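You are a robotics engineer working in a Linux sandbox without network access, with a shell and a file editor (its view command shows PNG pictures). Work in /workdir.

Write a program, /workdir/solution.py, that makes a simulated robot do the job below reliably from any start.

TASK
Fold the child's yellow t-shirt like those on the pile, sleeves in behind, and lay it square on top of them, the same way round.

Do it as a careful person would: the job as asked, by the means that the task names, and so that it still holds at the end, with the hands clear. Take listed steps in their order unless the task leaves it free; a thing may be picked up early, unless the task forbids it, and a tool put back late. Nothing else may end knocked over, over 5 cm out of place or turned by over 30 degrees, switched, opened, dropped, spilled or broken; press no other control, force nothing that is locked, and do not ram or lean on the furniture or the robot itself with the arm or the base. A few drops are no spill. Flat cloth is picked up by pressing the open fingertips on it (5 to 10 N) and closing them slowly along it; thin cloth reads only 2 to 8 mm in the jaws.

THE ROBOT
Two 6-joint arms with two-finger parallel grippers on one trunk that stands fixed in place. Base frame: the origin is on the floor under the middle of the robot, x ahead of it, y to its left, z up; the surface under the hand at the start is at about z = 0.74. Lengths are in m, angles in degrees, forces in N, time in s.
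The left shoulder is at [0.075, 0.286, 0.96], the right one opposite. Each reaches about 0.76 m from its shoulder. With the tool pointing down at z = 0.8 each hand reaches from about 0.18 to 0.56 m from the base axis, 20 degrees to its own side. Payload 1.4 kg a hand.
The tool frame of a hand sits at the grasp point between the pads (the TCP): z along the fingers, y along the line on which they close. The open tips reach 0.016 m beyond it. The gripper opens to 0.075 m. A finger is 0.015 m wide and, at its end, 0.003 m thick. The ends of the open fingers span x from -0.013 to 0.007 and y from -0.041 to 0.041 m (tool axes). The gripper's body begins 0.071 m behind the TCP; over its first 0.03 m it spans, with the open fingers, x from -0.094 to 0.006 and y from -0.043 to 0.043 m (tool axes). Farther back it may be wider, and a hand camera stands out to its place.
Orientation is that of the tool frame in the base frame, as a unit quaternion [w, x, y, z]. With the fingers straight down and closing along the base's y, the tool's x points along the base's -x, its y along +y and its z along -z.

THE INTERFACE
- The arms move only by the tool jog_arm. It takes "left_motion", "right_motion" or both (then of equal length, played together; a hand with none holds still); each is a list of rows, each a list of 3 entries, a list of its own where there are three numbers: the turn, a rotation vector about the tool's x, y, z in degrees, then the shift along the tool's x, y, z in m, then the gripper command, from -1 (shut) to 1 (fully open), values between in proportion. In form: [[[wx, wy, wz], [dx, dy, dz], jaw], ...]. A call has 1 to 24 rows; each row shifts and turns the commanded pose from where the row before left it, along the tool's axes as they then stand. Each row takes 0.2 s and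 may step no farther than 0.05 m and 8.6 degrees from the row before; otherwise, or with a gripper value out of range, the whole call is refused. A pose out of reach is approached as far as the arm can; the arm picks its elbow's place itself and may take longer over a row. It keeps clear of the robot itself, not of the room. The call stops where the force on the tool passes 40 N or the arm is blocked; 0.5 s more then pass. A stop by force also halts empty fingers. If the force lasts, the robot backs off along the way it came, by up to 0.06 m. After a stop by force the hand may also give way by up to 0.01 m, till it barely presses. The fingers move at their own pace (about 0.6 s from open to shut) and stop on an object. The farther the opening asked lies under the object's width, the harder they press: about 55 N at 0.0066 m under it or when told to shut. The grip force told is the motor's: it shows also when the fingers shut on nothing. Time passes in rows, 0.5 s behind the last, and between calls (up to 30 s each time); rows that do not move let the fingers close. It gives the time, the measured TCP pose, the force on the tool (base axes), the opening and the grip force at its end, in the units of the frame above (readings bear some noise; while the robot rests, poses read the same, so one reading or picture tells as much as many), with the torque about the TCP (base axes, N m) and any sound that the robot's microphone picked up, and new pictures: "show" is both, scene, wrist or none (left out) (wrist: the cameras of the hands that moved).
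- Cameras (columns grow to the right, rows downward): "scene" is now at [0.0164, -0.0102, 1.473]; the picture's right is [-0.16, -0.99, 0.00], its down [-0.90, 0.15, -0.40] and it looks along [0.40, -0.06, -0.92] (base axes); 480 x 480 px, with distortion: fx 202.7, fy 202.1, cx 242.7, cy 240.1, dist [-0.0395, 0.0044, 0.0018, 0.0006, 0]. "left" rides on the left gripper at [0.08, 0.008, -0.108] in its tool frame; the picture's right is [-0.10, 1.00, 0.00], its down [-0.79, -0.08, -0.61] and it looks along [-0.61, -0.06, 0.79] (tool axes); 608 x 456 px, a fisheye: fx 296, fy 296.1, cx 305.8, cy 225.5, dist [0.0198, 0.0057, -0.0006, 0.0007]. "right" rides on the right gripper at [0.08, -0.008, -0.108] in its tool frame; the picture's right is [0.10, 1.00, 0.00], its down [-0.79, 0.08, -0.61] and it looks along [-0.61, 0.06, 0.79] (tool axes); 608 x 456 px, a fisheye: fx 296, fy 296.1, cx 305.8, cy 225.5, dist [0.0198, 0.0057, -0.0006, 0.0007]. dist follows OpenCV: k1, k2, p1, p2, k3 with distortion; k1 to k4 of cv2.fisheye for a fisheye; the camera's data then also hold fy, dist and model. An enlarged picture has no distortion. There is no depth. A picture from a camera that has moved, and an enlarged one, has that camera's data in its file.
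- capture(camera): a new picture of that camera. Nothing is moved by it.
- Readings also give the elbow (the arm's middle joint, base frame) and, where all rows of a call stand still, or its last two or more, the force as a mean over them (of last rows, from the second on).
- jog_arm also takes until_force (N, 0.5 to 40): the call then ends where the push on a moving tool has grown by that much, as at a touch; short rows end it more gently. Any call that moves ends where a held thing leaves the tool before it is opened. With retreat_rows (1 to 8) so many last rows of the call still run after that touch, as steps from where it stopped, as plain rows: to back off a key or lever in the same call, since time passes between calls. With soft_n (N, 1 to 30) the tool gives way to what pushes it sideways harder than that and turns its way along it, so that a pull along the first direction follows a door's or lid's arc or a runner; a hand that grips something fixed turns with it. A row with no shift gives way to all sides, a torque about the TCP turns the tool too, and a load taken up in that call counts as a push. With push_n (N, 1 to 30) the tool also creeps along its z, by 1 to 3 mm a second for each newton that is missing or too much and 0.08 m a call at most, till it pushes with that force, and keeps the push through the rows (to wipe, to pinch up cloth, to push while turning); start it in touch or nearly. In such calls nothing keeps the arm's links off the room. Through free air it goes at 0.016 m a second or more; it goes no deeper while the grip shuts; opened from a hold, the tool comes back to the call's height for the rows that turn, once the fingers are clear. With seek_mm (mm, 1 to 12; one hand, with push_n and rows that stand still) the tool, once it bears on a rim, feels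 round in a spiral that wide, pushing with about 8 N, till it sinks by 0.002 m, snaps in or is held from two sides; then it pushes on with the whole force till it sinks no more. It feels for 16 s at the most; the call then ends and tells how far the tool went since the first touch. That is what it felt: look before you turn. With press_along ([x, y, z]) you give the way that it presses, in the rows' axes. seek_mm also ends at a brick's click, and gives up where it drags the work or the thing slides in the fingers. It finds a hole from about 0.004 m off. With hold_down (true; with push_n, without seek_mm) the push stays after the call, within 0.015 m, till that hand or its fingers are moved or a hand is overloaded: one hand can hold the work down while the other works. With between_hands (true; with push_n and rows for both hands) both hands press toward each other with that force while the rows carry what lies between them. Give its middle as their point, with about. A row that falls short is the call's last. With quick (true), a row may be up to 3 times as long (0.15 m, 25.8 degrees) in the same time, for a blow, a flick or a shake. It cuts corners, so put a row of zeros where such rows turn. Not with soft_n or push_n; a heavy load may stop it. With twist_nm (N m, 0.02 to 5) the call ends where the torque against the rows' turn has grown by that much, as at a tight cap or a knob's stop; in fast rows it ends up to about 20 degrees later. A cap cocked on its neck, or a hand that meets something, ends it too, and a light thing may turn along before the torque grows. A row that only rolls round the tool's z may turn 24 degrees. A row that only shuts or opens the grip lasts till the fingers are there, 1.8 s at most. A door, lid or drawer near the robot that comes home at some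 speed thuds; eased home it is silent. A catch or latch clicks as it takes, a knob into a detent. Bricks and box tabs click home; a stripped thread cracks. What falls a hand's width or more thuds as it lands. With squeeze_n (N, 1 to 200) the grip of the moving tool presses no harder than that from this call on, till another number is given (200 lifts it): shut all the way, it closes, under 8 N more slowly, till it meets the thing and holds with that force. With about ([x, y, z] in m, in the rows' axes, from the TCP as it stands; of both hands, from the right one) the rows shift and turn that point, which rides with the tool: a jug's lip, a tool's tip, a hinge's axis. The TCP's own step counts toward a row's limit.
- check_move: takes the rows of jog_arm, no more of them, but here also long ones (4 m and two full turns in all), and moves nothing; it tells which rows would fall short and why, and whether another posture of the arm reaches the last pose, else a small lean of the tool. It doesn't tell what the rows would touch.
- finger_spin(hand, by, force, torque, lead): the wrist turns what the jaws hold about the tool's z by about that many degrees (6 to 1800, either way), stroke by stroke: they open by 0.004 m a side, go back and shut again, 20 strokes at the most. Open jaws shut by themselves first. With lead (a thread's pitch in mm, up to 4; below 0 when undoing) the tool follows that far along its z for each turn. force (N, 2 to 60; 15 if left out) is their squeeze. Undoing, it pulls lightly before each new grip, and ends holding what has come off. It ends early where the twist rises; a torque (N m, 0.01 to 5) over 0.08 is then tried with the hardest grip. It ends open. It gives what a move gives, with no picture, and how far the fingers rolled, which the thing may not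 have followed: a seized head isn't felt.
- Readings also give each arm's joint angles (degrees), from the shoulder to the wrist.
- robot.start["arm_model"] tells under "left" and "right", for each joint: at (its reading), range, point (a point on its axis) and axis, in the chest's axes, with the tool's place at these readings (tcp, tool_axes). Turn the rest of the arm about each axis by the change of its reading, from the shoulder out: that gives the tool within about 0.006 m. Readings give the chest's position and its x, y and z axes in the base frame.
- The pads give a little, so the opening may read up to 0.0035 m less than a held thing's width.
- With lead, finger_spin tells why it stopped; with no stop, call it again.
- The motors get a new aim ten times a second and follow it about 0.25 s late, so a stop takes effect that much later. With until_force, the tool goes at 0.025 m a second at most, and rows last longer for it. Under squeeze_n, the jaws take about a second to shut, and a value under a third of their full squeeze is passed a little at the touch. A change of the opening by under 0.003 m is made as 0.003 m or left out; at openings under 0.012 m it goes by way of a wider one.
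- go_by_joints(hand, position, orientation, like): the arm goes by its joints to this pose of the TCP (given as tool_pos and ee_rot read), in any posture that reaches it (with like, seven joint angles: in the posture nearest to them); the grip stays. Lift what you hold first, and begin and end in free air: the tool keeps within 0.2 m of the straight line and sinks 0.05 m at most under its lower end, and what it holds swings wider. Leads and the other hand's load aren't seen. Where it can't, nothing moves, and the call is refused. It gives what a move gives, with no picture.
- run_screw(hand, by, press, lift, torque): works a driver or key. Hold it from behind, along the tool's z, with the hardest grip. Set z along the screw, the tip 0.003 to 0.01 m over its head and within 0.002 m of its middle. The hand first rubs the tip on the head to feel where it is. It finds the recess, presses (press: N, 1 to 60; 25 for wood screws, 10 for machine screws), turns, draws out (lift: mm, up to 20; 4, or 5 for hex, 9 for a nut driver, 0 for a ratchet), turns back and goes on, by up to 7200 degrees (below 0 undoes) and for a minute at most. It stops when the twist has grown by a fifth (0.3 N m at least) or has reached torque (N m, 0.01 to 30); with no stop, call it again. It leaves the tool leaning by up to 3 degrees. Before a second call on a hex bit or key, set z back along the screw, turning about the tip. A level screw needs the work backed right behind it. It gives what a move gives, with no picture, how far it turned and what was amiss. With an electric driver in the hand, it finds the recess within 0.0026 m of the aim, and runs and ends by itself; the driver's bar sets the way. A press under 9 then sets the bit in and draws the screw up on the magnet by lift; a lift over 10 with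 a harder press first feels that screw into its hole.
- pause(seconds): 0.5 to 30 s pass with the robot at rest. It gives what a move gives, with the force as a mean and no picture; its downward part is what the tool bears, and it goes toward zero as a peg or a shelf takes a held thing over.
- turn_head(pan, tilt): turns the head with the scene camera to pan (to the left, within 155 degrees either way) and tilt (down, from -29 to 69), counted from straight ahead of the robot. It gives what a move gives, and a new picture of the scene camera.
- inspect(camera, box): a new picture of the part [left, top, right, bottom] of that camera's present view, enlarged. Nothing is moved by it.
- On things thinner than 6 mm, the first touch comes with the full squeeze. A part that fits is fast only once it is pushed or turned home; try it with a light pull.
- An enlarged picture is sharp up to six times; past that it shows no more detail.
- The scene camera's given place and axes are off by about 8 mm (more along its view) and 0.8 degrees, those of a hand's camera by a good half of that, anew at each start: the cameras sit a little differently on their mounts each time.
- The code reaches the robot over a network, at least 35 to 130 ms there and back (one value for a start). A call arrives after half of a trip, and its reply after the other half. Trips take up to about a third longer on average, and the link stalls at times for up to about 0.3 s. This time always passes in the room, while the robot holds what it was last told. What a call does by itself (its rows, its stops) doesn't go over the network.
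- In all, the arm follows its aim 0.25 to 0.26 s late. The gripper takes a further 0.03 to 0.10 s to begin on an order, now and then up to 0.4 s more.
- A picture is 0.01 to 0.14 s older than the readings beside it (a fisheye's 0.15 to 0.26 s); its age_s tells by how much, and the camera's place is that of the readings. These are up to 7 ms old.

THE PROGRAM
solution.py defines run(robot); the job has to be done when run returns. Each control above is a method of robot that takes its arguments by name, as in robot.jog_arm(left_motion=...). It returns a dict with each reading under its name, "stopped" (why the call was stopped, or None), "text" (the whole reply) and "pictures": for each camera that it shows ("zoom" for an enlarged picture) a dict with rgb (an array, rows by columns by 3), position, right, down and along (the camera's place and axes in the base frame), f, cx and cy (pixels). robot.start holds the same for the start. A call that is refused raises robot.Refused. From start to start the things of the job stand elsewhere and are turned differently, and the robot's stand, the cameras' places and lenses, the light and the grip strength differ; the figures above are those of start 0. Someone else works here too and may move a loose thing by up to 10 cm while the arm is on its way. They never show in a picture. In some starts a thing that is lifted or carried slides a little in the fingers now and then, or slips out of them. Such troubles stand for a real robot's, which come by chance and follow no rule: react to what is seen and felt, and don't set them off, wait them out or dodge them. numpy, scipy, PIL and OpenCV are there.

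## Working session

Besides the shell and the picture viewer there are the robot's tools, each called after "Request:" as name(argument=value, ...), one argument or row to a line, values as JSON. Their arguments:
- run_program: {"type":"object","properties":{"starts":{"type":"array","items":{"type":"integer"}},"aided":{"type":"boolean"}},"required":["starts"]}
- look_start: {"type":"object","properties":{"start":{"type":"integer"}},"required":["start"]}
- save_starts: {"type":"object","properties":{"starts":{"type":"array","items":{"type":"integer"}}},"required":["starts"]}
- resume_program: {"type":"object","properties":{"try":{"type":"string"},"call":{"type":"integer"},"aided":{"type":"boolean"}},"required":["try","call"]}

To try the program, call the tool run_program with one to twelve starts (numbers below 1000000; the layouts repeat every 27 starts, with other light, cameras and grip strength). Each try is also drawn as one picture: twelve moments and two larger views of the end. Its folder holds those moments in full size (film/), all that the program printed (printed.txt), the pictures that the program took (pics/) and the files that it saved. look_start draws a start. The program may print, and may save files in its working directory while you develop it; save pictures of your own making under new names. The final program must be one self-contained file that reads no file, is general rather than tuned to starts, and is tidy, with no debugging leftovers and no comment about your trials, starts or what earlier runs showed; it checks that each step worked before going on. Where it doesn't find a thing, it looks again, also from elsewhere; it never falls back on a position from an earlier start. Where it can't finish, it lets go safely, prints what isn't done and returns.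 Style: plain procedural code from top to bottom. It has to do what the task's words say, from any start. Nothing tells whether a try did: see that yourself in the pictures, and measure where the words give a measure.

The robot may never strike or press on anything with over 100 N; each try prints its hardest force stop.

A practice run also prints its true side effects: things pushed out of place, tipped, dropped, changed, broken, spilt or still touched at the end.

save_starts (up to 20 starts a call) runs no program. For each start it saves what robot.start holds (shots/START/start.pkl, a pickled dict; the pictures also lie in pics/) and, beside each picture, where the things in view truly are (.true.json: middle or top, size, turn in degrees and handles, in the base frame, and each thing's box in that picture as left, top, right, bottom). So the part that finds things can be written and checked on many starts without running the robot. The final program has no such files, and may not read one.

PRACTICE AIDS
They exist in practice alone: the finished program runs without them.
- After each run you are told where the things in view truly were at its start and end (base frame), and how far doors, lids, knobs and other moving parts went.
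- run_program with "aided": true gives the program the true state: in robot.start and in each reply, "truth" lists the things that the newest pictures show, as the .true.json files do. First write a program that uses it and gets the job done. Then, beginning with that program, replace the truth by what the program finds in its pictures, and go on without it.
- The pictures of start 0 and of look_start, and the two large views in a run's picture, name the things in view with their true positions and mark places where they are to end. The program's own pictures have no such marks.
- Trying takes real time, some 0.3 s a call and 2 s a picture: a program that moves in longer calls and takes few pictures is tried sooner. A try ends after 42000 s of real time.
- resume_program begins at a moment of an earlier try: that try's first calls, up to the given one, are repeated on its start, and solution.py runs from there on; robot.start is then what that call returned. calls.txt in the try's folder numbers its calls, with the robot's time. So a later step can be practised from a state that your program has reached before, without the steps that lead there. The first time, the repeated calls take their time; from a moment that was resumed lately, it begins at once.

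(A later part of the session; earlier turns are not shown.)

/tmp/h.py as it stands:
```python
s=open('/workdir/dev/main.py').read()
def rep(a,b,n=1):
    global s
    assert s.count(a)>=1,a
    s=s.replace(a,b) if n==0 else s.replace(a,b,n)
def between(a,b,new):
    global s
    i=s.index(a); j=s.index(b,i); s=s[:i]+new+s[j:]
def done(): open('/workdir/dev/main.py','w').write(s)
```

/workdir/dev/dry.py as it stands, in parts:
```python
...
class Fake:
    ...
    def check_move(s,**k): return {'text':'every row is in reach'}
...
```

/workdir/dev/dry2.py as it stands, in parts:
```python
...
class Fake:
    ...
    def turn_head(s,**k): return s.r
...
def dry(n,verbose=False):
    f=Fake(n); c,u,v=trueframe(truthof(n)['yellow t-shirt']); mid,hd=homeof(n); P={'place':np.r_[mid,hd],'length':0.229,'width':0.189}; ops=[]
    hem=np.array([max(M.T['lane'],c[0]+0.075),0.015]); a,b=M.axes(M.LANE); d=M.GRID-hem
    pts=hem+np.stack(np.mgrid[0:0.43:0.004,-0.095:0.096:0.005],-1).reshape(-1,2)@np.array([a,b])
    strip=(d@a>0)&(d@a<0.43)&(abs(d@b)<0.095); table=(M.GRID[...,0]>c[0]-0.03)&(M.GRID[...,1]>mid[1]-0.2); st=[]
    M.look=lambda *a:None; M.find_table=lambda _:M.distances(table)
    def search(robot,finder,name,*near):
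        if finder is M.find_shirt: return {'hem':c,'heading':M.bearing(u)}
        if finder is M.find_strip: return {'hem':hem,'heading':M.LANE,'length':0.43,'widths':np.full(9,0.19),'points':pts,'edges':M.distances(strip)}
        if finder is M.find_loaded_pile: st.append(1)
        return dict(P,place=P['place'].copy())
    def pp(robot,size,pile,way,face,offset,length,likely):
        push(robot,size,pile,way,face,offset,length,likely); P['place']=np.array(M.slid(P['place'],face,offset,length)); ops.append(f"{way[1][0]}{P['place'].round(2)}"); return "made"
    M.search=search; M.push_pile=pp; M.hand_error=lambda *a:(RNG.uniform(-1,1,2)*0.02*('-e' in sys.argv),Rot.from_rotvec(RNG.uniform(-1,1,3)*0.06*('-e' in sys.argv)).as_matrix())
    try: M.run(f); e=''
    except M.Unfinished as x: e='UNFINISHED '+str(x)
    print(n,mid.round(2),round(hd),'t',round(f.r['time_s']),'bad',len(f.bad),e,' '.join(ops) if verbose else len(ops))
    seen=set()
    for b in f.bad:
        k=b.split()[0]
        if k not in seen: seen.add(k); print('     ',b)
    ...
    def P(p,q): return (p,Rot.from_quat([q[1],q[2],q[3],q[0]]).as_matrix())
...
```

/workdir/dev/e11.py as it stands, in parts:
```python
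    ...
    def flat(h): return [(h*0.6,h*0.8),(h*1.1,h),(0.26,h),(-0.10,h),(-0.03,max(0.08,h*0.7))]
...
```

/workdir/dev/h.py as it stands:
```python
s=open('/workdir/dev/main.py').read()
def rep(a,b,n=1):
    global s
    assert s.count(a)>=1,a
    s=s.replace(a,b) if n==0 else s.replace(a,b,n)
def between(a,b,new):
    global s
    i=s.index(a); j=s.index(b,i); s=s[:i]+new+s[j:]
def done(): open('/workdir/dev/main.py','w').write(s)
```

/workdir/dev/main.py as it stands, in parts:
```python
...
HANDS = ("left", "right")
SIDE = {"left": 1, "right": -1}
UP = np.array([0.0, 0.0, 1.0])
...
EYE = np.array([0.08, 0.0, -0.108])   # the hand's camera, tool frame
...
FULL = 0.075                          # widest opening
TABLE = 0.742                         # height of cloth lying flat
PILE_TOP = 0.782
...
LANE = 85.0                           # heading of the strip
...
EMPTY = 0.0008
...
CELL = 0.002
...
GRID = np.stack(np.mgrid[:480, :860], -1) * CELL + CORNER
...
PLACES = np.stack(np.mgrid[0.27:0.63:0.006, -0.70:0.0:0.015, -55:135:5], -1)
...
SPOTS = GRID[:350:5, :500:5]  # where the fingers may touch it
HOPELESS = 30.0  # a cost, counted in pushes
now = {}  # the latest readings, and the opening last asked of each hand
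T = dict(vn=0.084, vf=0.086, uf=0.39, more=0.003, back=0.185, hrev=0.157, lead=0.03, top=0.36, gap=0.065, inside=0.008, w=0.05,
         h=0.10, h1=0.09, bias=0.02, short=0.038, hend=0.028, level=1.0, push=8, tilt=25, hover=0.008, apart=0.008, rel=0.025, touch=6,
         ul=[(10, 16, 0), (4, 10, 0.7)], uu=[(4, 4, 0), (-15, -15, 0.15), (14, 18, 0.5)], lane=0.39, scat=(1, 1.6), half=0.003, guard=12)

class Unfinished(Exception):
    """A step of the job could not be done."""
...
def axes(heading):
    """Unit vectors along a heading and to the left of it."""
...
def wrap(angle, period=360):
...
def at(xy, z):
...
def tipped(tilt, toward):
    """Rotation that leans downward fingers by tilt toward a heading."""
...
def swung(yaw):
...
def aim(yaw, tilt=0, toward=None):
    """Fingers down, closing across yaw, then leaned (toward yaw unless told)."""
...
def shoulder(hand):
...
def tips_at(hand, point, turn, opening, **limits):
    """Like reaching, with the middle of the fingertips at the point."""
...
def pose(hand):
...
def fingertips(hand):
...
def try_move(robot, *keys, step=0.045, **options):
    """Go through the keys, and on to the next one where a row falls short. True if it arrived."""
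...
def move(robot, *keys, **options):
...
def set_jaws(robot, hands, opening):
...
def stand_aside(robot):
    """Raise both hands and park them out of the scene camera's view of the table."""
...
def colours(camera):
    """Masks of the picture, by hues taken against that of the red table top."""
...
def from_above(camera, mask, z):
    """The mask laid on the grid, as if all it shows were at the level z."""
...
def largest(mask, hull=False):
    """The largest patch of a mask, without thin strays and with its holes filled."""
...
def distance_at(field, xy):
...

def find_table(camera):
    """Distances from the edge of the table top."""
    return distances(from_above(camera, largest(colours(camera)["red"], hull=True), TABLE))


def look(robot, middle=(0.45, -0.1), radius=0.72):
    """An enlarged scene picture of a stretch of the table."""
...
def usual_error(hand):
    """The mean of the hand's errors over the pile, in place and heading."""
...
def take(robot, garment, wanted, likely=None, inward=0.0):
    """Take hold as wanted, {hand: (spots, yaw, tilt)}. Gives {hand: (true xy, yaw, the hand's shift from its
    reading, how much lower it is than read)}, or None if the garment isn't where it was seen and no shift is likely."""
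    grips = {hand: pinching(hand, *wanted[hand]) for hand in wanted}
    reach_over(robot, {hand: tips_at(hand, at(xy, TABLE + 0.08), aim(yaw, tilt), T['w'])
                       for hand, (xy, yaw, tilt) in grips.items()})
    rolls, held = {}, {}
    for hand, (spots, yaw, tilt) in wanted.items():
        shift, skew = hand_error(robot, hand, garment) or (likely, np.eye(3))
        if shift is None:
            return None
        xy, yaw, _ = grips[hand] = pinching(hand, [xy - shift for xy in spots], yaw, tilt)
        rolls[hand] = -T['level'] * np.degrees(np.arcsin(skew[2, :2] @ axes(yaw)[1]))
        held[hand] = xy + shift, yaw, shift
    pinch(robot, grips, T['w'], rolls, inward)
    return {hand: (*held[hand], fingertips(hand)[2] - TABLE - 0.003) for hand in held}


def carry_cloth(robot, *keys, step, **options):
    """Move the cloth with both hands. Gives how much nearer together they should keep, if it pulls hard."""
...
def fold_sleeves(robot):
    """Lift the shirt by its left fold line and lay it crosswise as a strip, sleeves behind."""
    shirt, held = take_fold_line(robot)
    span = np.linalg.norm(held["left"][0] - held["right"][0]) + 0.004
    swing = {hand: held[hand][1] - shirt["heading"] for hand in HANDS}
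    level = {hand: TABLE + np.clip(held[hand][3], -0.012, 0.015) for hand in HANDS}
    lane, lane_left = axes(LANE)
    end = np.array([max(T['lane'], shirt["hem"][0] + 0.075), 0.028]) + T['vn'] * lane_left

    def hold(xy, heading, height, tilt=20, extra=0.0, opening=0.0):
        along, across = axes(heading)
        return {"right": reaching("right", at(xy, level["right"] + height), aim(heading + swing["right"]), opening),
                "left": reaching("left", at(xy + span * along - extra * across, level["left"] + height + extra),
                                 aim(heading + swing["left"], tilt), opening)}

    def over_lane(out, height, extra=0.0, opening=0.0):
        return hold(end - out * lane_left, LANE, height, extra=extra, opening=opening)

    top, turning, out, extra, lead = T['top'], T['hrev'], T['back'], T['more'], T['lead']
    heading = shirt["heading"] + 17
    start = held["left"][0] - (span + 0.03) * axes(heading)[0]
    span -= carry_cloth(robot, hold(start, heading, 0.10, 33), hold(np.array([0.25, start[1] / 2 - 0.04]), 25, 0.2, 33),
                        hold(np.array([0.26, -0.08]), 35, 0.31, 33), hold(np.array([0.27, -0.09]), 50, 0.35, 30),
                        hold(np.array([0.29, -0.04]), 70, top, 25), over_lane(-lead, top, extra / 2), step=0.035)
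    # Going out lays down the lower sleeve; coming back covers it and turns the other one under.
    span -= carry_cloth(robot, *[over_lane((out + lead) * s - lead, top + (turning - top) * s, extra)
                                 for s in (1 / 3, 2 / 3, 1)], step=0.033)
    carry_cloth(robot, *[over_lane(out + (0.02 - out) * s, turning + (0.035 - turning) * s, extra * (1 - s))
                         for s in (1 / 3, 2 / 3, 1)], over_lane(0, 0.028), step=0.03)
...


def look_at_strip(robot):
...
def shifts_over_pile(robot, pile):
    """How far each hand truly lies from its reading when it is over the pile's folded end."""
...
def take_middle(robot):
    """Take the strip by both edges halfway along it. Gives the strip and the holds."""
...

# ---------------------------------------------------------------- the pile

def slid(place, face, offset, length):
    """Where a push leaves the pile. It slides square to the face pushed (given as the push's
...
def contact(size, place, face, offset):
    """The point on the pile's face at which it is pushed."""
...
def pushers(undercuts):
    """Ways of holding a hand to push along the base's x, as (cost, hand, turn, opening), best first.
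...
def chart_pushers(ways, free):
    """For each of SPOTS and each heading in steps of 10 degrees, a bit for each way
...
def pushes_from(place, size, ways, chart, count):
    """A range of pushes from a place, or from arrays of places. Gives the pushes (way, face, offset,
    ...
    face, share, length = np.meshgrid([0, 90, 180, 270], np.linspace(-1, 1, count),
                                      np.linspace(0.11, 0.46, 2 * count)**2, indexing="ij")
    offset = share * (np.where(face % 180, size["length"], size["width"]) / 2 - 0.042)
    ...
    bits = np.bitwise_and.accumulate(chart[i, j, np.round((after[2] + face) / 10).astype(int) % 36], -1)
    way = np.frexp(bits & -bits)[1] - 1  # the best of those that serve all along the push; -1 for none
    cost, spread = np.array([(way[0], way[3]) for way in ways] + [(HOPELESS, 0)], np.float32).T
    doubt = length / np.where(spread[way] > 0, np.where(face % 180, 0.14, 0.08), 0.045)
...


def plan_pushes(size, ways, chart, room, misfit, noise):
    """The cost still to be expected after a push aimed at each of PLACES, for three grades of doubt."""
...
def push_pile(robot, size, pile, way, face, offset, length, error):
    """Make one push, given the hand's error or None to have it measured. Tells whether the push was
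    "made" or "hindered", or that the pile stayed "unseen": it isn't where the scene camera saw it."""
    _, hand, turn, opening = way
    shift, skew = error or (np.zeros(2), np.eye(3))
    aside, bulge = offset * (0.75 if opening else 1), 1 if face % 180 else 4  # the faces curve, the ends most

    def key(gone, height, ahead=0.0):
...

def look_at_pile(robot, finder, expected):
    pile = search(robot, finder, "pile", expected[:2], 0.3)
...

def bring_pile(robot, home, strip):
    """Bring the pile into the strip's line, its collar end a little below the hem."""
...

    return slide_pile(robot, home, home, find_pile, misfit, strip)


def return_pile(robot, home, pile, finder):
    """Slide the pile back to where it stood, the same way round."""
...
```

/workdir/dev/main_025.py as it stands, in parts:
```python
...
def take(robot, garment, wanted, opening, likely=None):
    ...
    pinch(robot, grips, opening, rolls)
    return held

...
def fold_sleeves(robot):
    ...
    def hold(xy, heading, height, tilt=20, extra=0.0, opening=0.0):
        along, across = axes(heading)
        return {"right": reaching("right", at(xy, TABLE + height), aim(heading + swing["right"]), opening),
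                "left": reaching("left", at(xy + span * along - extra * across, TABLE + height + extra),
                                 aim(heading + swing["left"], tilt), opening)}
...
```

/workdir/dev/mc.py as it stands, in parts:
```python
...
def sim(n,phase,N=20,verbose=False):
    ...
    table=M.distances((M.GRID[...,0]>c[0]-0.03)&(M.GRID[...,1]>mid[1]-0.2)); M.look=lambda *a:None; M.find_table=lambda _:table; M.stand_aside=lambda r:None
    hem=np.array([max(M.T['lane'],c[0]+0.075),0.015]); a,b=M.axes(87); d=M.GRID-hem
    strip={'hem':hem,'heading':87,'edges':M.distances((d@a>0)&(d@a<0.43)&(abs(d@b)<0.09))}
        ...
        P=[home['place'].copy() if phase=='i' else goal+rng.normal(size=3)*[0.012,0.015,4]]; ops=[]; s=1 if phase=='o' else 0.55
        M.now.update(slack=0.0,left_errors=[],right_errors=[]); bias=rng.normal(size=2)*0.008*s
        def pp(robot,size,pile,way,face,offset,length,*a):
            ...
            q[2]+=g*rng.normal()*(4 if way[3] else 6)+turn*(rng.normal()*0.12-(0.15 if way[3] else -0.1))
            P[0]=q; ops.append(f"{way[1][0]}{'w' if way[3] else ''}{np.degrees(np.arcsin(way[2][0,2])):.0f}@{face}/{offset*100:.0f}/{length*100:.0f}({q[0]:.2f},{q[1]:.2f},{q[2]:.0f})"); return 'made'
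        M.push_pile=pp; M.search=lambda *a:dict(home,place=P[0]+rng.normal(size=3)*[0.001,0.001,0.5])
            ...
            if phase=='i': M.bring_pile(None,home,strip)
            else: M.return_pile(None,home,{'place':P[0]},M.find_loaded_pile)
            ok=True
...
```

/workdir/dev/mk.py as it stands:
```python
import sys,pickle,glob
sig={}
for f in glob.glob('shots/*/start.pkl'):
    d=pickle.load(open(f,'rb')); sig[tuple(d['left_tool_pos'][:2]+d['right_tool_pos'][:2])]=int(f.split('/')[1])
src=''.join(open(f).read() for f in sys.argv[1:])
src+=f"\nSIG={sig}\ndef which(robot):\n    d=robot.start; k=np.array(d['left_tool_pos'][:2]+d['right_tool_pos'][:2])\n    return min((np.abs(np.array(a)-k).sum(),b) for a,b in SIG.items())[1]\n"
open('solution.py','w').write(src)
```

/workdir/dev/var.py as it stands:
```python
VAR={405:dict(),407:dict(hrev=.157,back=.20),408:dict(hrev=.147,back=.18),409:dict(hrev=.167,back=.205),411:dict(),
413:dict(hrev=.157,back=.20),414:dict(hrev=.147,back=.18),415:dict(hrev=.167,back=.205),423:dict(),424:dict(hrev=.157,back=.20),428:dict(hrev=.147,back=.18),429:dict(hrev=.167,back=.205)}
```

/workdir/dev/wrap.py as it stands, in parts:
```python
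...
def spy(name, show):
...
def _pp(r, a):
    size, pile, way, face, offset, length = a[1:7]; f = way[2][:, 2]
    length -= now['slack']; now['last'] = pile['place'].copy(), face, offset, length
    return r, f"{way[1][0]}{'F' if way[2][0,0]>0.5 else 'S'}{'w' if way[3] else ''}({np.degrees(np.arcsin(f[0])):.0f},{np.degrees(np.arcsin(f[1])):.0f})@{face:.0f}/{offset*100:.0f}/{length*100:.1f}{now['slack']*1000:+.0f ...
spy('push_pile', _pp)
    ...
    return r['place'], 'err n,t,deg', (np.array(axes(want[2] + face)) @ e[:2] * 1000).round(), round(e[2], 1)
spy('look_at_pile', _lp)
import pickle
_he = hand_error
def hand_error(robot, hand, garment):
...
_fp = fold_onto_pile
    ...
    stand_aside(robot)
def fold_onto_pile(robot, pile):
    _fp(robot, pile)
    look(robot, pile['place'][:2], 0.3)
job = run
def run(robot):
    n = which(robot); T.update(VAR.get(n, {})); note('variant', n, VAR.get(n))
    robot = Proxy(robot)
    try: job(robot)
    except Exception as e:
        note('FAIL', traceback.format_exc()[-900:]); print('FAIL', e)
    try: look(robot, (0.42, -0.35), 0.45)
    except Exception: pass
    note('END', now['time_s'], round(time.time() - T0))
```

```bash
cd /workdir; python3 - <<'E'
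exec(open('/workdir/dev/h.py').read())
rep("vn=0.084, vf=0.086, uf=0.39, more=0.003, back=0.185, hrev=0.157,","vn=0.086, vf=0.088, uf=0.39, more=-0.021, back=0.206, hrev=0.167,")
rep("short=0.038","short=0.045")
rep("lane=0.39,","lane=0.40,")
# take: no level any more
rep('''Gives {hand: (true xy, yaw, the hand's shift from its
    reading, how much lower it is than read)}, or None if the garment isn't where it was seen and no shift is likely."""''',
'''Gives {hand: (true xy, yaw, the hand's shift from its
    reading)}, or None if the garment isn't where it was seen and no shift is likely."""''')
rep("    return {hand: (*held[hand], fingertips(hand)[2] - TABLE - 0.003) for hand in held}","    return held")
rep('''    level = {hand: TABLE + np.clip(held[hand][3], -0.012, 0.015) for hand in HANDS}
''','')
rep('''    end = np.array([max(T['lane'], shirt["hem"][0] + 0.075), 0.028]) + T['vn'] * lane_left
''','''    leftward = np.clip((held["left"][2] - held["right"][2])[1] / 2, -0.005, 0.02)  # shares out the reach that errors cost
    end = np.array([max(T['lane'], shirt["hem"][0] + 0.075), 0.027 + leftward]) + T['vn'] * lane_left
''')
rep('at(xy, level["right"] + height)','at(xy, TABLE + height)')
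rep('level["left"] + height + extra','TABLE + height + extra')
rep('''over_lane(-lead, top, extra / 2), step=0.035)''','''over_lane(-lead, top), step=0.035)''')
rep('''top + (turning - top) * s, extra)
''','''top + (turning - top) * s, extra * s)
''')
between('def fold_onto_pile(','# ---------------------------------------------------------------- the pile','''def fold_onto_pile(robot, pile):
    """Draw the strip's middle over its hem onto the pile, low enough for the side folds to stay shut."""
    end_shift = shifts_over_pile(robot, pile)
    strip, held = take_middle(robot)
    tips = {hand: fingertips(hand)[:2] + held[hand][2] for hand in HANDS}
    half = abs((tips["right"] - tips["left"]) @ axes(strip["heading"])[1]) / 2 + T['half']
    lean = np.clip(700 * (0.08 - half), 8, 20)  # of the right hand, which keeps the wrists apart
    start = (held["left"][0] + held["right"][0]) / 2
    end = pile["place"][:2] - (pile["length"] / 2 - T['short']) * axes(pile["place"][2])[0]
    way = np.linalg.norm(end - start)

    def hold(gone, height, apart=0.0, opening=0.0):
        def blend(first, last):
            return first + (last - first) * gone / way

        key, heading = {}, blend(strip["heading"], pile["place"][2])
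        for hand in HANDS:
            aside = [blend(0, -0.003), half + apart] @ np.array(axes(heading))
            xy = blend(start, end) - SIDE[hand] * aside - blend(held[hand][2], end_shift[hand])
            droop = 0.09 * max(np.linalg.norm(xy - shoulder(hand)[:2]) - 0.39, 0)
            yaw = held[hand][1] + heading - strip["heading"]
            turn = tipped(lean * (hand == "right"), heading - 90) @ aim(yaw, T['tilt'])
            position, turn, _ = tips_at(hand, at(xy, TABLE + height + droop), turn, opening, toward=yaw)
            position[2] = max(position[2], PILE_TOP + 0.07 - (turn @ EYE)[2])  # the camera clears the pile
            key[hand] = position, turn, opening
        return key

    high, low = T['h'], PILE_TOP - TABLE + T['hend']
    for stage in ([(0.05, 0.055), (0.09, 0.07), (0.17, T['h1']), (0.25, high)],
                  [(way - 0.17, high), (way - 0.10, high), (way - 0.035, (high + low) / 2)], [(way, low)]):
        try:
            half -= carry_cloth(robot, *[hold(*point) for point in stage], step=0.025, show="wrist") / 2
        except Unfinished:  # the wrists may have met: lean farther and go on
            lean += 10
            position, turn = pose("right")
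            move(robot, {"right": (position, tipped(10, LANE - 90) @ turn, 0)})
            carry_cloth(robot, hold(*stage[-1]), step=0.025)
    set_jaws(robot, HANDS, T['rel'])
    move(robot, hold(way, low + 0.012, T['apart'], T['rel']), hold(way, low + 0.08, T['apart'] + 0.01, T['rel']))
    stand_aside(robot)


def packet_offset(robot, pile):
    """How far the worst edge of the folded shirt lies from that of the pile under it."""
    packet = search(robot, find_packet, "folded shirt", pile["place"][:2], 0.3)
    points = (packet["points"] - pile["place"][:2]) @ np.array(axes(pile["place"][2])).T
    edges = np.percentile(points, [0.2, 99.8], axis=0)
    return np.abs(edges - np.outer([-0.5, 0.5], [pile["length"], pile["width"]])).max()


''')
rep('''def find_table(camera):''','''def find_packet(camera):
    """The points that the yellow shirt covers on top of the pile."""
    points = GRID[largest(from_above(camera, colours(camera)["yellow"], PILE_TOP + 0.013), hull=True)]
    return {"points": points} if len(points) * CELL**2 > 0.025 else None


def find_table(camera):''')
rep('''                                      np.linspace(0.11, 0.46, 2 * count)**2, indexing="ij")''','''                                      np.r_[0, np.linspace(0.11, 0.46, 2 * count)**2], indexing="ij")''')
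rep('''    way = np.frexp(bits & -bits)[1] - 1  # the best of those that serve all along the push; -1 for none
''','''    way = np.frexp(bits & -bits * (length > 0))[1] - 1  # the best of those that serve all along the push; -1 for none
''')
rep('''    aside, bulge = offset * (0.75 if opening else 1), 1 if face % 180 else 4  # the faces curve, the ends most
''','''    aside, bulge = offset * (0.75 if opening else 1), {0: 4, 180: 7}.get(face, 1)  # the faces curve, the ends most
''')
between('def look_at_pile(','def bring_pile(','''def look_at_pile(robot, expected):
    """Where the pile lies, allowing for how askew the yellow shirt lies on it."""
    pile = search(robot, find_loaded_pile if now["loaded"] else find_pile, "pile", expected[:2], 0.3)
    pile["place"][2] -= now["askew"]
    return pile


def slide_pile(robot, home, pile, misfit, strip=None):
    """Push the pile, looking after each push, till another isn't worth its cost. Gives where it then lies."""
    table = find_table(look(robot))

    def free(xy, from_edge, from_strip):
        return (distance_at(table, xy) < -from_edge) & (not strip or distance_at(strip["edges"], xy) > from_strip)

    ways, noise = (pushers(T['ul']), 1.6) if now["loaded"] else (pushers(T['uu']), 1)
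    chart = chart_pushers(ways, free)
    room = np.dstack([free(PLACES[:, :, 0, :2], 0.05, 0.15)] * PLACES.shape[2])
    expected = plan_pushes(home, ways, chart, room, misfit, noise)
    result, slack, twists = None, 0.0, {}  # what pushes lack in length and overdo in turn is learnt as they go
    for _ in range(20):
        pushes, cost, outcomes = pushes_from(pile["place"], home, ways, chart, 15)
        cost = cost + map_coordinates(expected, outcomes, order=1)
        if misfit(pile["place"]) < min(cost.min(), 8) or cost.min() >= HOPELESS:
            break
        way, face, offset, length = (a.flat[cost.argmin()] for a in pushes)
        _, hand, turn, opening = ways[way]
        kind = face, offset > 0, opening
        # The yellow shirt's soft outline is no gauge for the hand's error.
        error = usual_error(hand) if now["loaded"] or result == "unseen" else None
        now['slack'], now['twist'] = slack, twists.get(kind, 0)
        result = push_pile(robot, home, pile, (hand, swung(-twists.get(kind, 0)) @ turn, opening), face, offset, length + slack, error)
        stand_aside(robot)
        aimed = np.array(slid(pile["place"], face, offset, length * (result != "unseen")))
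        pile = look_at_pile(robot, aimed)
        lacking = (aimed - pile["place"])[:2] @ axes(aimed[2] + face)[0]
        home["touched"] = home["touched"] or result != "unseen"
        if not home["touched"]:  # where someone else has put it is where it belongs
            home.update(pile)
        elif result == "made" and abs(lacking) < 0.025:
            slack = np.clip(slack + 0.4 * lacking, -0.008, 0.015)
            if opening:
                twists[kind] = np.clip(twists.get(kind, 0) + 0.6 * (pile["place"][2] - aimed[2]), -12, 12)
        elif result != "unseen" and lacking > length / 2:
            # That hand can't push from here: plan anew without it.
            near = np.linalg.norm(SPOTS - contact(home, pile["place"], face, offset), axis=-1) < 0.04
            alike = np.abs(wrap(10 * np.arange(36) - pile["place"][2] - face)) < 25
            chart[near[..., None] & alike] &= sum(1 << bit for bit, other in enumerate(ways) if other[1] != hand)
            expected = plan_pushes(home, ways, chart, room, misfit, noise)
    if misfit(pile["place"]) > 20:
        raise Unfinished("the pile doesn't come to its place")
    return pile


''')
rep("    _, hand, turn, opening = way\n    shift, skew = error or","    hand, turn, opening = way\n    shift, skew = error or")
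rep("slide_pile(robot, home, home, find_pile, misfit, strip)","slide_pile(robot, home, home, misfit, strip)")
i=s.index('def return_pile(')
s=s[:i]+'''def return_pile(robot, home, pile):
    """Slide the pile, the yellow shirt on it, back to where it stood, the same way round.
    Gives by how much its outline has grown on the way."""
    def misfit(places):
        return 2 * np.linalg.norm((places - home["place"]) / [0.03, 0.03, 20], axis=-1)**4

    now["loaded"] = True
    before = look_at_pile(robot, pile["place"])
    now["askew"] = np.clip(before["place"][2] - pile["place"][2], -12, 12)
    before["place"][2] -= now["askew"]
    after = slide_pile(robot, home, before, misfit)
    return max(after["length"] - before["length"], after["width"] - before["width"])


# ---------------------------------------------------------------- the job

def let_go(robot):
    """Lower whatever the hands hold, open them and take them away."""
    holding = [hand for hand in HANDS if now[hand + "_asked"] == 0 and now[hand + "_grip_width"] > EMPTY]
    if holding:
        drop = max(min(fingertips(hand)[2] for hand in holding) - PILE_TOP - 0.03, 0)
        try_move(robot, {hand: (pose(hand)[0] - drop * UP, pose(hand)[1], 0) for hand in holding}, until_force=12)
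        set_jaws(robot, holding, 0.03)
    try_move(robot, {hand: (pose(hand)[0] + 0.06 * UP, pose(hand)[1], now[hand + "_asked"]) for hand in HANDS})
    stand_aside(robot)


def run(robot):
    now.update(robot.start, left_asked=FULL, right_asked=FULL, left_errors=[], right_errors=[], loaded=False, askew=0.0)
    left_to_do = "the shirt isn't folded and isn't on the pile"
    try:
        turn_head(robot, 0, 60)
        stand_aside(robot)
        fold_sleeves(robot)
        strip = look_at_strip(robot)
        if not (0.12 < strip["widths"].min() and strip["widths"].max() < 0.23 and 0.38 < strip["length"] < 0.48):
            raise Unfinished("the sides didn't fold in evenly")

        left_to_do = "the shirt isn't halved and on the pile, and the pile may be out of its place"
        home = search(robot, find_pile, "pile", (0.42, -0.45), 0.36) | {"touched": False}
        pile = bring_pile(robot, home, strip)
        fold_onto_pile(robot, pile)
        offset = packet_offset(robot, pile)
        if offset > 0.08:
            raise Unfinished("the shirt didn't come to lie on the pile")

        left_to_do = "the pile isn't back in its place"
        offset = max(offset, return_pile(robot, home, pile))
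        if offset > 0.025:
            print(f"Not done: the shirt is on the pile, but an edge is {100 * offset:.1f} cm off.")
        else:
            print("Done: the shirt is folded and lies square on the pile.")
    except (Unfinished, robot.Refused) as trouble:
        print(f"Not done: {left_to_do} ({trouble}).")
        try:
            let_go(robot)
        except robot.Refused as refusal:
            print(f"The hands could not be taken away ({refusal}).")
'''
done()

s=open('dev/wrap.py').read()
s=s.replace("f = way[2][:, 2]","f = way[1][:, 2]").replace('''f"{way[1][0]}{'F' if way[2][0,0]>0.5 else 'S'}{'w' if way[3] else ''}(''','''f"{way[0][0]}{'w' if way[2] else ''}(''').replace('''{now['slack']*1000:+.0f}"''','''{now['slack']*1000:+.0f}t{now['twist']:+.0f}"''')
s=s.replace('''    _fp(robot, pile)
    look(robot, pile['place'][:2], 0.3)
''','''    _fp(robot, pile)
''')
s=s.replace("spy('look_at_pile', _lp)","spy('look_at_pile', _lp)\nspy('packet_offset', lambda r, a: round(r, 3))\nspy('return_pile', lambda r, a: round(r, 3))")
open('dev/wrap.py','w').write(s)

s=open('dev/dry2.py').read()
s=s.replace("        if finder is M.find_loaded_pile: st.append(1)\n","        if finder is M.find_packet: return {'points':P['place'][:2]+np.array([[-.11,-.09],[.11,.09]])@np.array(M.axes(P['place'][2]))}\n").replace("{way[1][0]}{P","{way[0][0]}{P").replace("np.full(9,0.19)","np.full(9,0.17)").replace("-0.095:0.096:0.005","-0.07:0.071:0.005").replace("0.075),0.015])","0.075)-0.012,0.005])")
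open('dev/dry2.py','w').write(s)
s=open('dev/mc.py').read()
s=s.replace("M.now.update(slack=0.0,","M.now.update(loaded=False,askew=0.0,").replace("{'place':P[0]},M.find_loaded_pile)","{'place':P[0]})").replace("way[3]","way[2]").replace("way[2][0,2]","way[1][0,2]").replace("{way[1][0]}{'w'","{way[0][0]}{'w'").replace("0.075),0.015])","0.075)-0.014,0.01])")
open('dev/mc.py','w').write(s)
E
python3 dev/dry2.py 0 4 18 -e -v; cd dev; nproc; (python3 mc.py o -q & python3 mc.py i -q & python3 mc.py o -q lane=0.385 & wait)
```

```text
Done: the shirt is folded and lies square on the pile.
0 [ 0.41 -0.52] 10 t 261 bad 0  r[  0.43  -0.37 -25.9 ] r[ 0.36 -0.21 73.73] r[ 0.37 -0.18 83.99] r[ 0.34 -0.24 56.94] r[ 0.36 -0.22 55.13] r[ 0.34 -0.19 35.3 ] r[ 0.36 -0.25  6.11] r[ 0.39 -0.39 16.67] r[ 0.4  -0.51 -1.83]
Done: the shirt is folded and lies square on the pile.
4 [ 0.42 -0.44] -15 t 221 bad 0  r[ 0.35 -0.26 60.16] r[ 0.38 -0.18 85.08] r[ 0.35 -0.25 55.53] r[ 0.38 -0.22 55.53] r[ 0.37 -0.23 50.68] r[ 0.4  -0.26 25.61] r[  0.42  -0.43 -12.49]
Done: the shirt is folded and lies square on the pile.
18 [ 0.53 -0.52] -20 t 246 bad 0  r[ 0.52 -0.41 31.75] r[ 0.48 -0.28  2.06] r[ 0.38 -0.18 85.83] r[ 0.37 -0.22 69.62] r[ 0.4  -0.17 55.19] r[ 0.44 -0.22 26.  ] r[ 0.5  -0.34 26.  ] r[  0.51  -0.52 -14.37]
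2
ALL ['o', '-q', 'lane=0.385'] pushes 6.23 p95 10.0 leaned 1.16 fail 0.011 d 18 >40: 0.013 turn 6 >25: 0.004
ALL ['o', '-q'] pushes 5.49 p95 9.0 leaned 1.31 fail 0.004 d 17 >40: 0.004 turn 6 >25: 0.000
ALL ['i', '-q'] pushes 4.97 p95 8.0 leaned 0.72 fail 0.002 d 11 >40: 0.002 turn 3 >25: 0.002
```

```bash
cd /workdir; ls runs | tail -2; grep -n "^T = " -A3 dev/main.py; grep -n "def check" -A22 dev/lib0.py
```

```text
037_start428
037_start429
51:T = dict(vn=0.086, vf=0.088, uf=0.39, more=-0.021, back=0.206, hrev=0.167, lead=0.03, top=0.36, gap=0.065, inside=0.008, w=0.05,
52-         h=0.10, h1=0.09, bias=0.02, short=0.045, hend=0.028, level=1.0, push=8, tilt=25, hover=0.008, apart=0.008, rel=0.025, touch=6,
53-         ul=[(10, 16, 0), (4, 10, 0.7)], uu=[(4, 4, 0), (-15, -15, 0.15), (14, 18, 0.5)], lane=0.40, scat=(1, 1.6), half=0.003, guard=12)
54-
102:def check(robot,*keys):
103-    sync(); a={}
104-    for h in keys[0]:
105-        p0,R0=S[h]; rows=[]
106-        for k in keys:
107-            p,R=np.array(k[h][0],float),k[h][1]
108-            rows.append([Rot.from_matrix(R0.T@R).as_rotvec(degrees=True).tolist(),(R0.T@(p-p0)).tolist(),1.0]); p0,R0=p,R
109-        a[h+'_motion']=rows
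110-    return robot.check_move(**a)
111-def ik(h,p,R):
112-    s=1 if h=='left' else -1
113-    W=np.asarray(p)+R@np.array([-0.044,0,-0.1663])-np.array([0.06,0.3*s,0.96])
114-    hd=np.arctan2(W[1],W[0]); er=np.array([np.cos(hd),np.sin(hd),0]); et=np.array([-er[1],er[0],0])
115-    z=R[:,2]; side=np.arcsin(np.clip(z@et,-1,1)); t=np.arctan2(z@er,-z[2])
116-    r=W@er-0.02-0.074*np.sin(t); zz=W[2]+0.074*np.cos(t)
117-    d=np.hypot(r,zz); a,b=0.264,0.25224
118-    c=np.clip((a*a+d*d-b*b)/(2*a*d),-1,1); e=np.clip((a*a+b*b-d*d)/(2*a*b),-1,1)
119-    q2=np.arctan2(r,zz)-np.arccos(c)
120-    q4=np.pi-np.arccos(e)+np.arctan2(0.06,0.245)
121-    q5=np.pi-t-q2-q4
122-    x0=-(np.cos(t)*er+np.sin(t)*np.array([0,0,1])); y0=np.cross(z,x0)
123-    roll=np.arctan2(R[:,0]@y0,R[:,0]@x0)
124-    return np.degrees([-s*hd,q2,q4,q5,np.pi/2+s*side,-s*roll]),d
--
154:def checked(robot,*keys,**kw):
155-    ks=[{h:(k[h][0],k[h][1]) for h in HANDS if h in k} for k in keys]
156-    t=check(robot,*ks)['text']
157-    if 'short' in t: note('CHECK',t[:400])
158-    return move(robot,*keys,**kw)
159-def look(robot):
160-    return robot.inspect(camera='scene',box=[140,130,380,370])['pictures']['zoom']
161-def still(hs,n=1): return [{h:(None,) for h in hs}]*n
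162-def pinch(robot,w=0.05,z=0.743,push=8,nclose=3,show=None,hover=0.04,**g):
163-    def at(h,dz):
164-        xy,R=g[h]; t=R@np.array([-0.003,0,0.016])
165-        return ([xy[0]-t[0],xy[1]-t[1],z+tipz(R,w)+dz],R,jaw(w))
166-    checked(robot,{h:at(h,hover) for h in g},step=0.048)
167-    move(robot,{h:at(h,0.006) for h in g}); log('above')
168-    sync()
169-    js=[jaw(w)]*4+list(np.linspace(jaw(w),-1,nclose+1)[1:])
170-    kw={'show':show} if show else {}
171-    r=play(robot,{h:[(*S[h],j) for j in js] for h in g},push_n=push,**kw); log('pinched')
172-    for h in g: S[h+'j']=-1
```

```bash
cd /workdir; cat > dev/pr_arms.py <<'E'

def run(robot):
    now.update(robot.start)
    def check(keys):
        a = {}
        for h in HANDS:
            p0, R0 = pose(h); rows = []
            for k in keys:
                p, R = k[h][:2]
                rows.append([Rotation.from_matrix(R0.T @ R).as_rotvec(degrees=True).tolist(), (R0.T @ (p - p0)).tolist(), 1.0]); p0, R0 = p, R
            a[h + '_motion'] = rows
        return robot.check_move(**a)['text']
    for x0 in (0.39, 0.43):
      for lean in (8, 14, 20, 28):
        out = []
        for half in (0.065, 0.055, 0.045, 0.035, 0.025):
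            keys = [{'left': (np.array([0.3, 0.45, 1.0]), aim(0)), 'right': (np.array([0.3, -0.3, 1.0]), aim(0))}]
            for y in np.linspace(0.2, -0.25, 16):
                key = {}
                for hand in HANDS:
                    xy = np.array([x0 + (y - 0.2) * 0.06 + SIDE[hand] * half, y - SIDE[hand] * half * 0.06])
                    droop = 0.09 * max(np.linalg.norm(xy - shoulder(hand)[:2]) - 0.39, 0)
                    yaw = 86 - 180 * (hand == 'left')
                    turn = tipped(lean * (hand == 'right'), -4) @ aim(yaw, 25)
                    key[hand] = tips_at(hand, at(xy, TABLE + min(0.1, 0.06 + (0.2 - y) * 0.2, 0.068 + (y + 0.25) * 0.4) + droop), turn, 0, toward=yaw)
                keys.append(key)
                if len(keys) == 2: keys.insert(1, {'left': key['left'], 'right': keys[0]['right']})
            t = check(keys)
            out.append(f"{half}: " + ' '.join(l[:150] for l in t.split('\n') if 'short' in l))
        print(x0, lean, *out, sep='\n   ')
E
cat dev/main.py dev/pr_arms.py > solution.py
```

```text
(no output)
```

Request:
run_program(
  starts=[423],
)

```text
start 423: the program ran to its end; ended at 4 s after 40 calls; force stops 0; side effects: none; picture: runs/038_start423/film.png
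truly, at the start (base frame, m): yellow t-shirt middle [0.512, -0.112, 0.742], its own corners (two of the hem, then the upper outer ends) [[0.287, 0.063, 0.742], [0.275, -0.27, 0.742], [0.617, -0.369, 0.743], [0.636, 0.136, 0.743]], the middle of its top edge [0.715, -0.12, 0.742], 100% lying open
truly, at the end (base frame, m): yellow t-shirt middle [0.512, -0.112, 0.742], its own corners (two of the hem, then the upper outer ends) [[0.287, 0.063, 0.742], [0.275, -0.27, 0.742], [0.617, -0.369, 0.743], [0.636, 0.136, 0.743]], the middle of its top edge [0.715, -0.12, 0.742], 100% lying open
0.39
   8
   0.065: 
   0.055: 
   0.045: 
   0.035: left hand would fall short: row 4, 5, 6, 7, 8, 9, 10, 11, 12, 13, 14 (row 4: the arm would meet the other arm; short by 0.025 m and 0.0 degrees; no cl right hand would fall short: row 3, 4 (row 3: the arm would meet the other arm; short by 0.025 m and 4.0 degrees; another posture of the arm reaches t
   0.025: left hand would fall short: row 4 (row 4: the arm would meet the other arm; short by 0.021 m and 0.0 degrees; no clear posture reaches the last pose f right hand would fall short: row 3, 4 (row 3: the arm would meet the other arm; short by 0.055 m and 9.0 degrees; another posture of the arm reaches t
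0.39
   14
   0.065: 
   0.055: 
   0.045: 
   0.035: 
   0.025: left hand would fall short: row 4, 5, 6, 7, 8, 9, 10, 11, 12, 13, 14 (row 4: the arm would meet the other arm; short by 0.025 m and 0.0 degrees; no cl right hand would fall short: row 3, 4 (row 3: the arm would meet the other arm; short by 0.026 m and 5.0 degrees; another posture of the arm reaches t
0.39
   20
   0.065: 
   0.055: 
   0.045: 
   0.035: 
   0.025: 
0.39
   28
   0.065: 
   0.055: 
   0.045: 
   0.035: 
   0.025: 
0.43
   8
   0.065: 
   0.055: 
   0.045: 
   0.035: left hand would fall short: row 4, 5, 6, 7, 8, 9, 10, 11, 12 (row 4: the arm would meet the other arm; short by 0.025 m and 0.0 degrees; another postu
   0.025: left hand would fall short: row 4 (row 4: the arm would meet the other arm; short by 0.021 m and 0.0 degrees; no clear posture reaches the last pose f right hand would fall short: row 3, 4 (row 3: the arm would meet the other arm; short by 0.028 m and 5.0 degrees; another posture of the arm reaches t
0.43
   14
   0.065: 
   0.055: 
   0.045: 
   0.035: 
   0.025: left hand would fall short: row 4, 5, 6, 7, 8, 9, 10, 11, 12, 13 (row 4: the arm would meet the other arm; short by 0.023 m and 0.0 degrees; no clear  right hand would fall short: row 3 (row 3: the arm would meet the other arm; short by 0.012 m and 2.0 degrees; another posture of the arm reaches the 
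0.43
   20
   0.065: 
   0.055: 
   0.045: 
   0.035: 
   0.025: 
0.43
   28
   0.065: 
   0.055: 
   0.045: 
   0.035: 
   0.025:
```

```bash
cd /workdir; echo "VAR={}" > dev/var.py; python3 dev/mk.py dev/main.py dev/var.py dev/wrap.py; python3 -c "import solution"; sed -i 's/\.replace(.made .,..)/.replace("made ","")/' dev/pl.py
```

```text
(no output)
```

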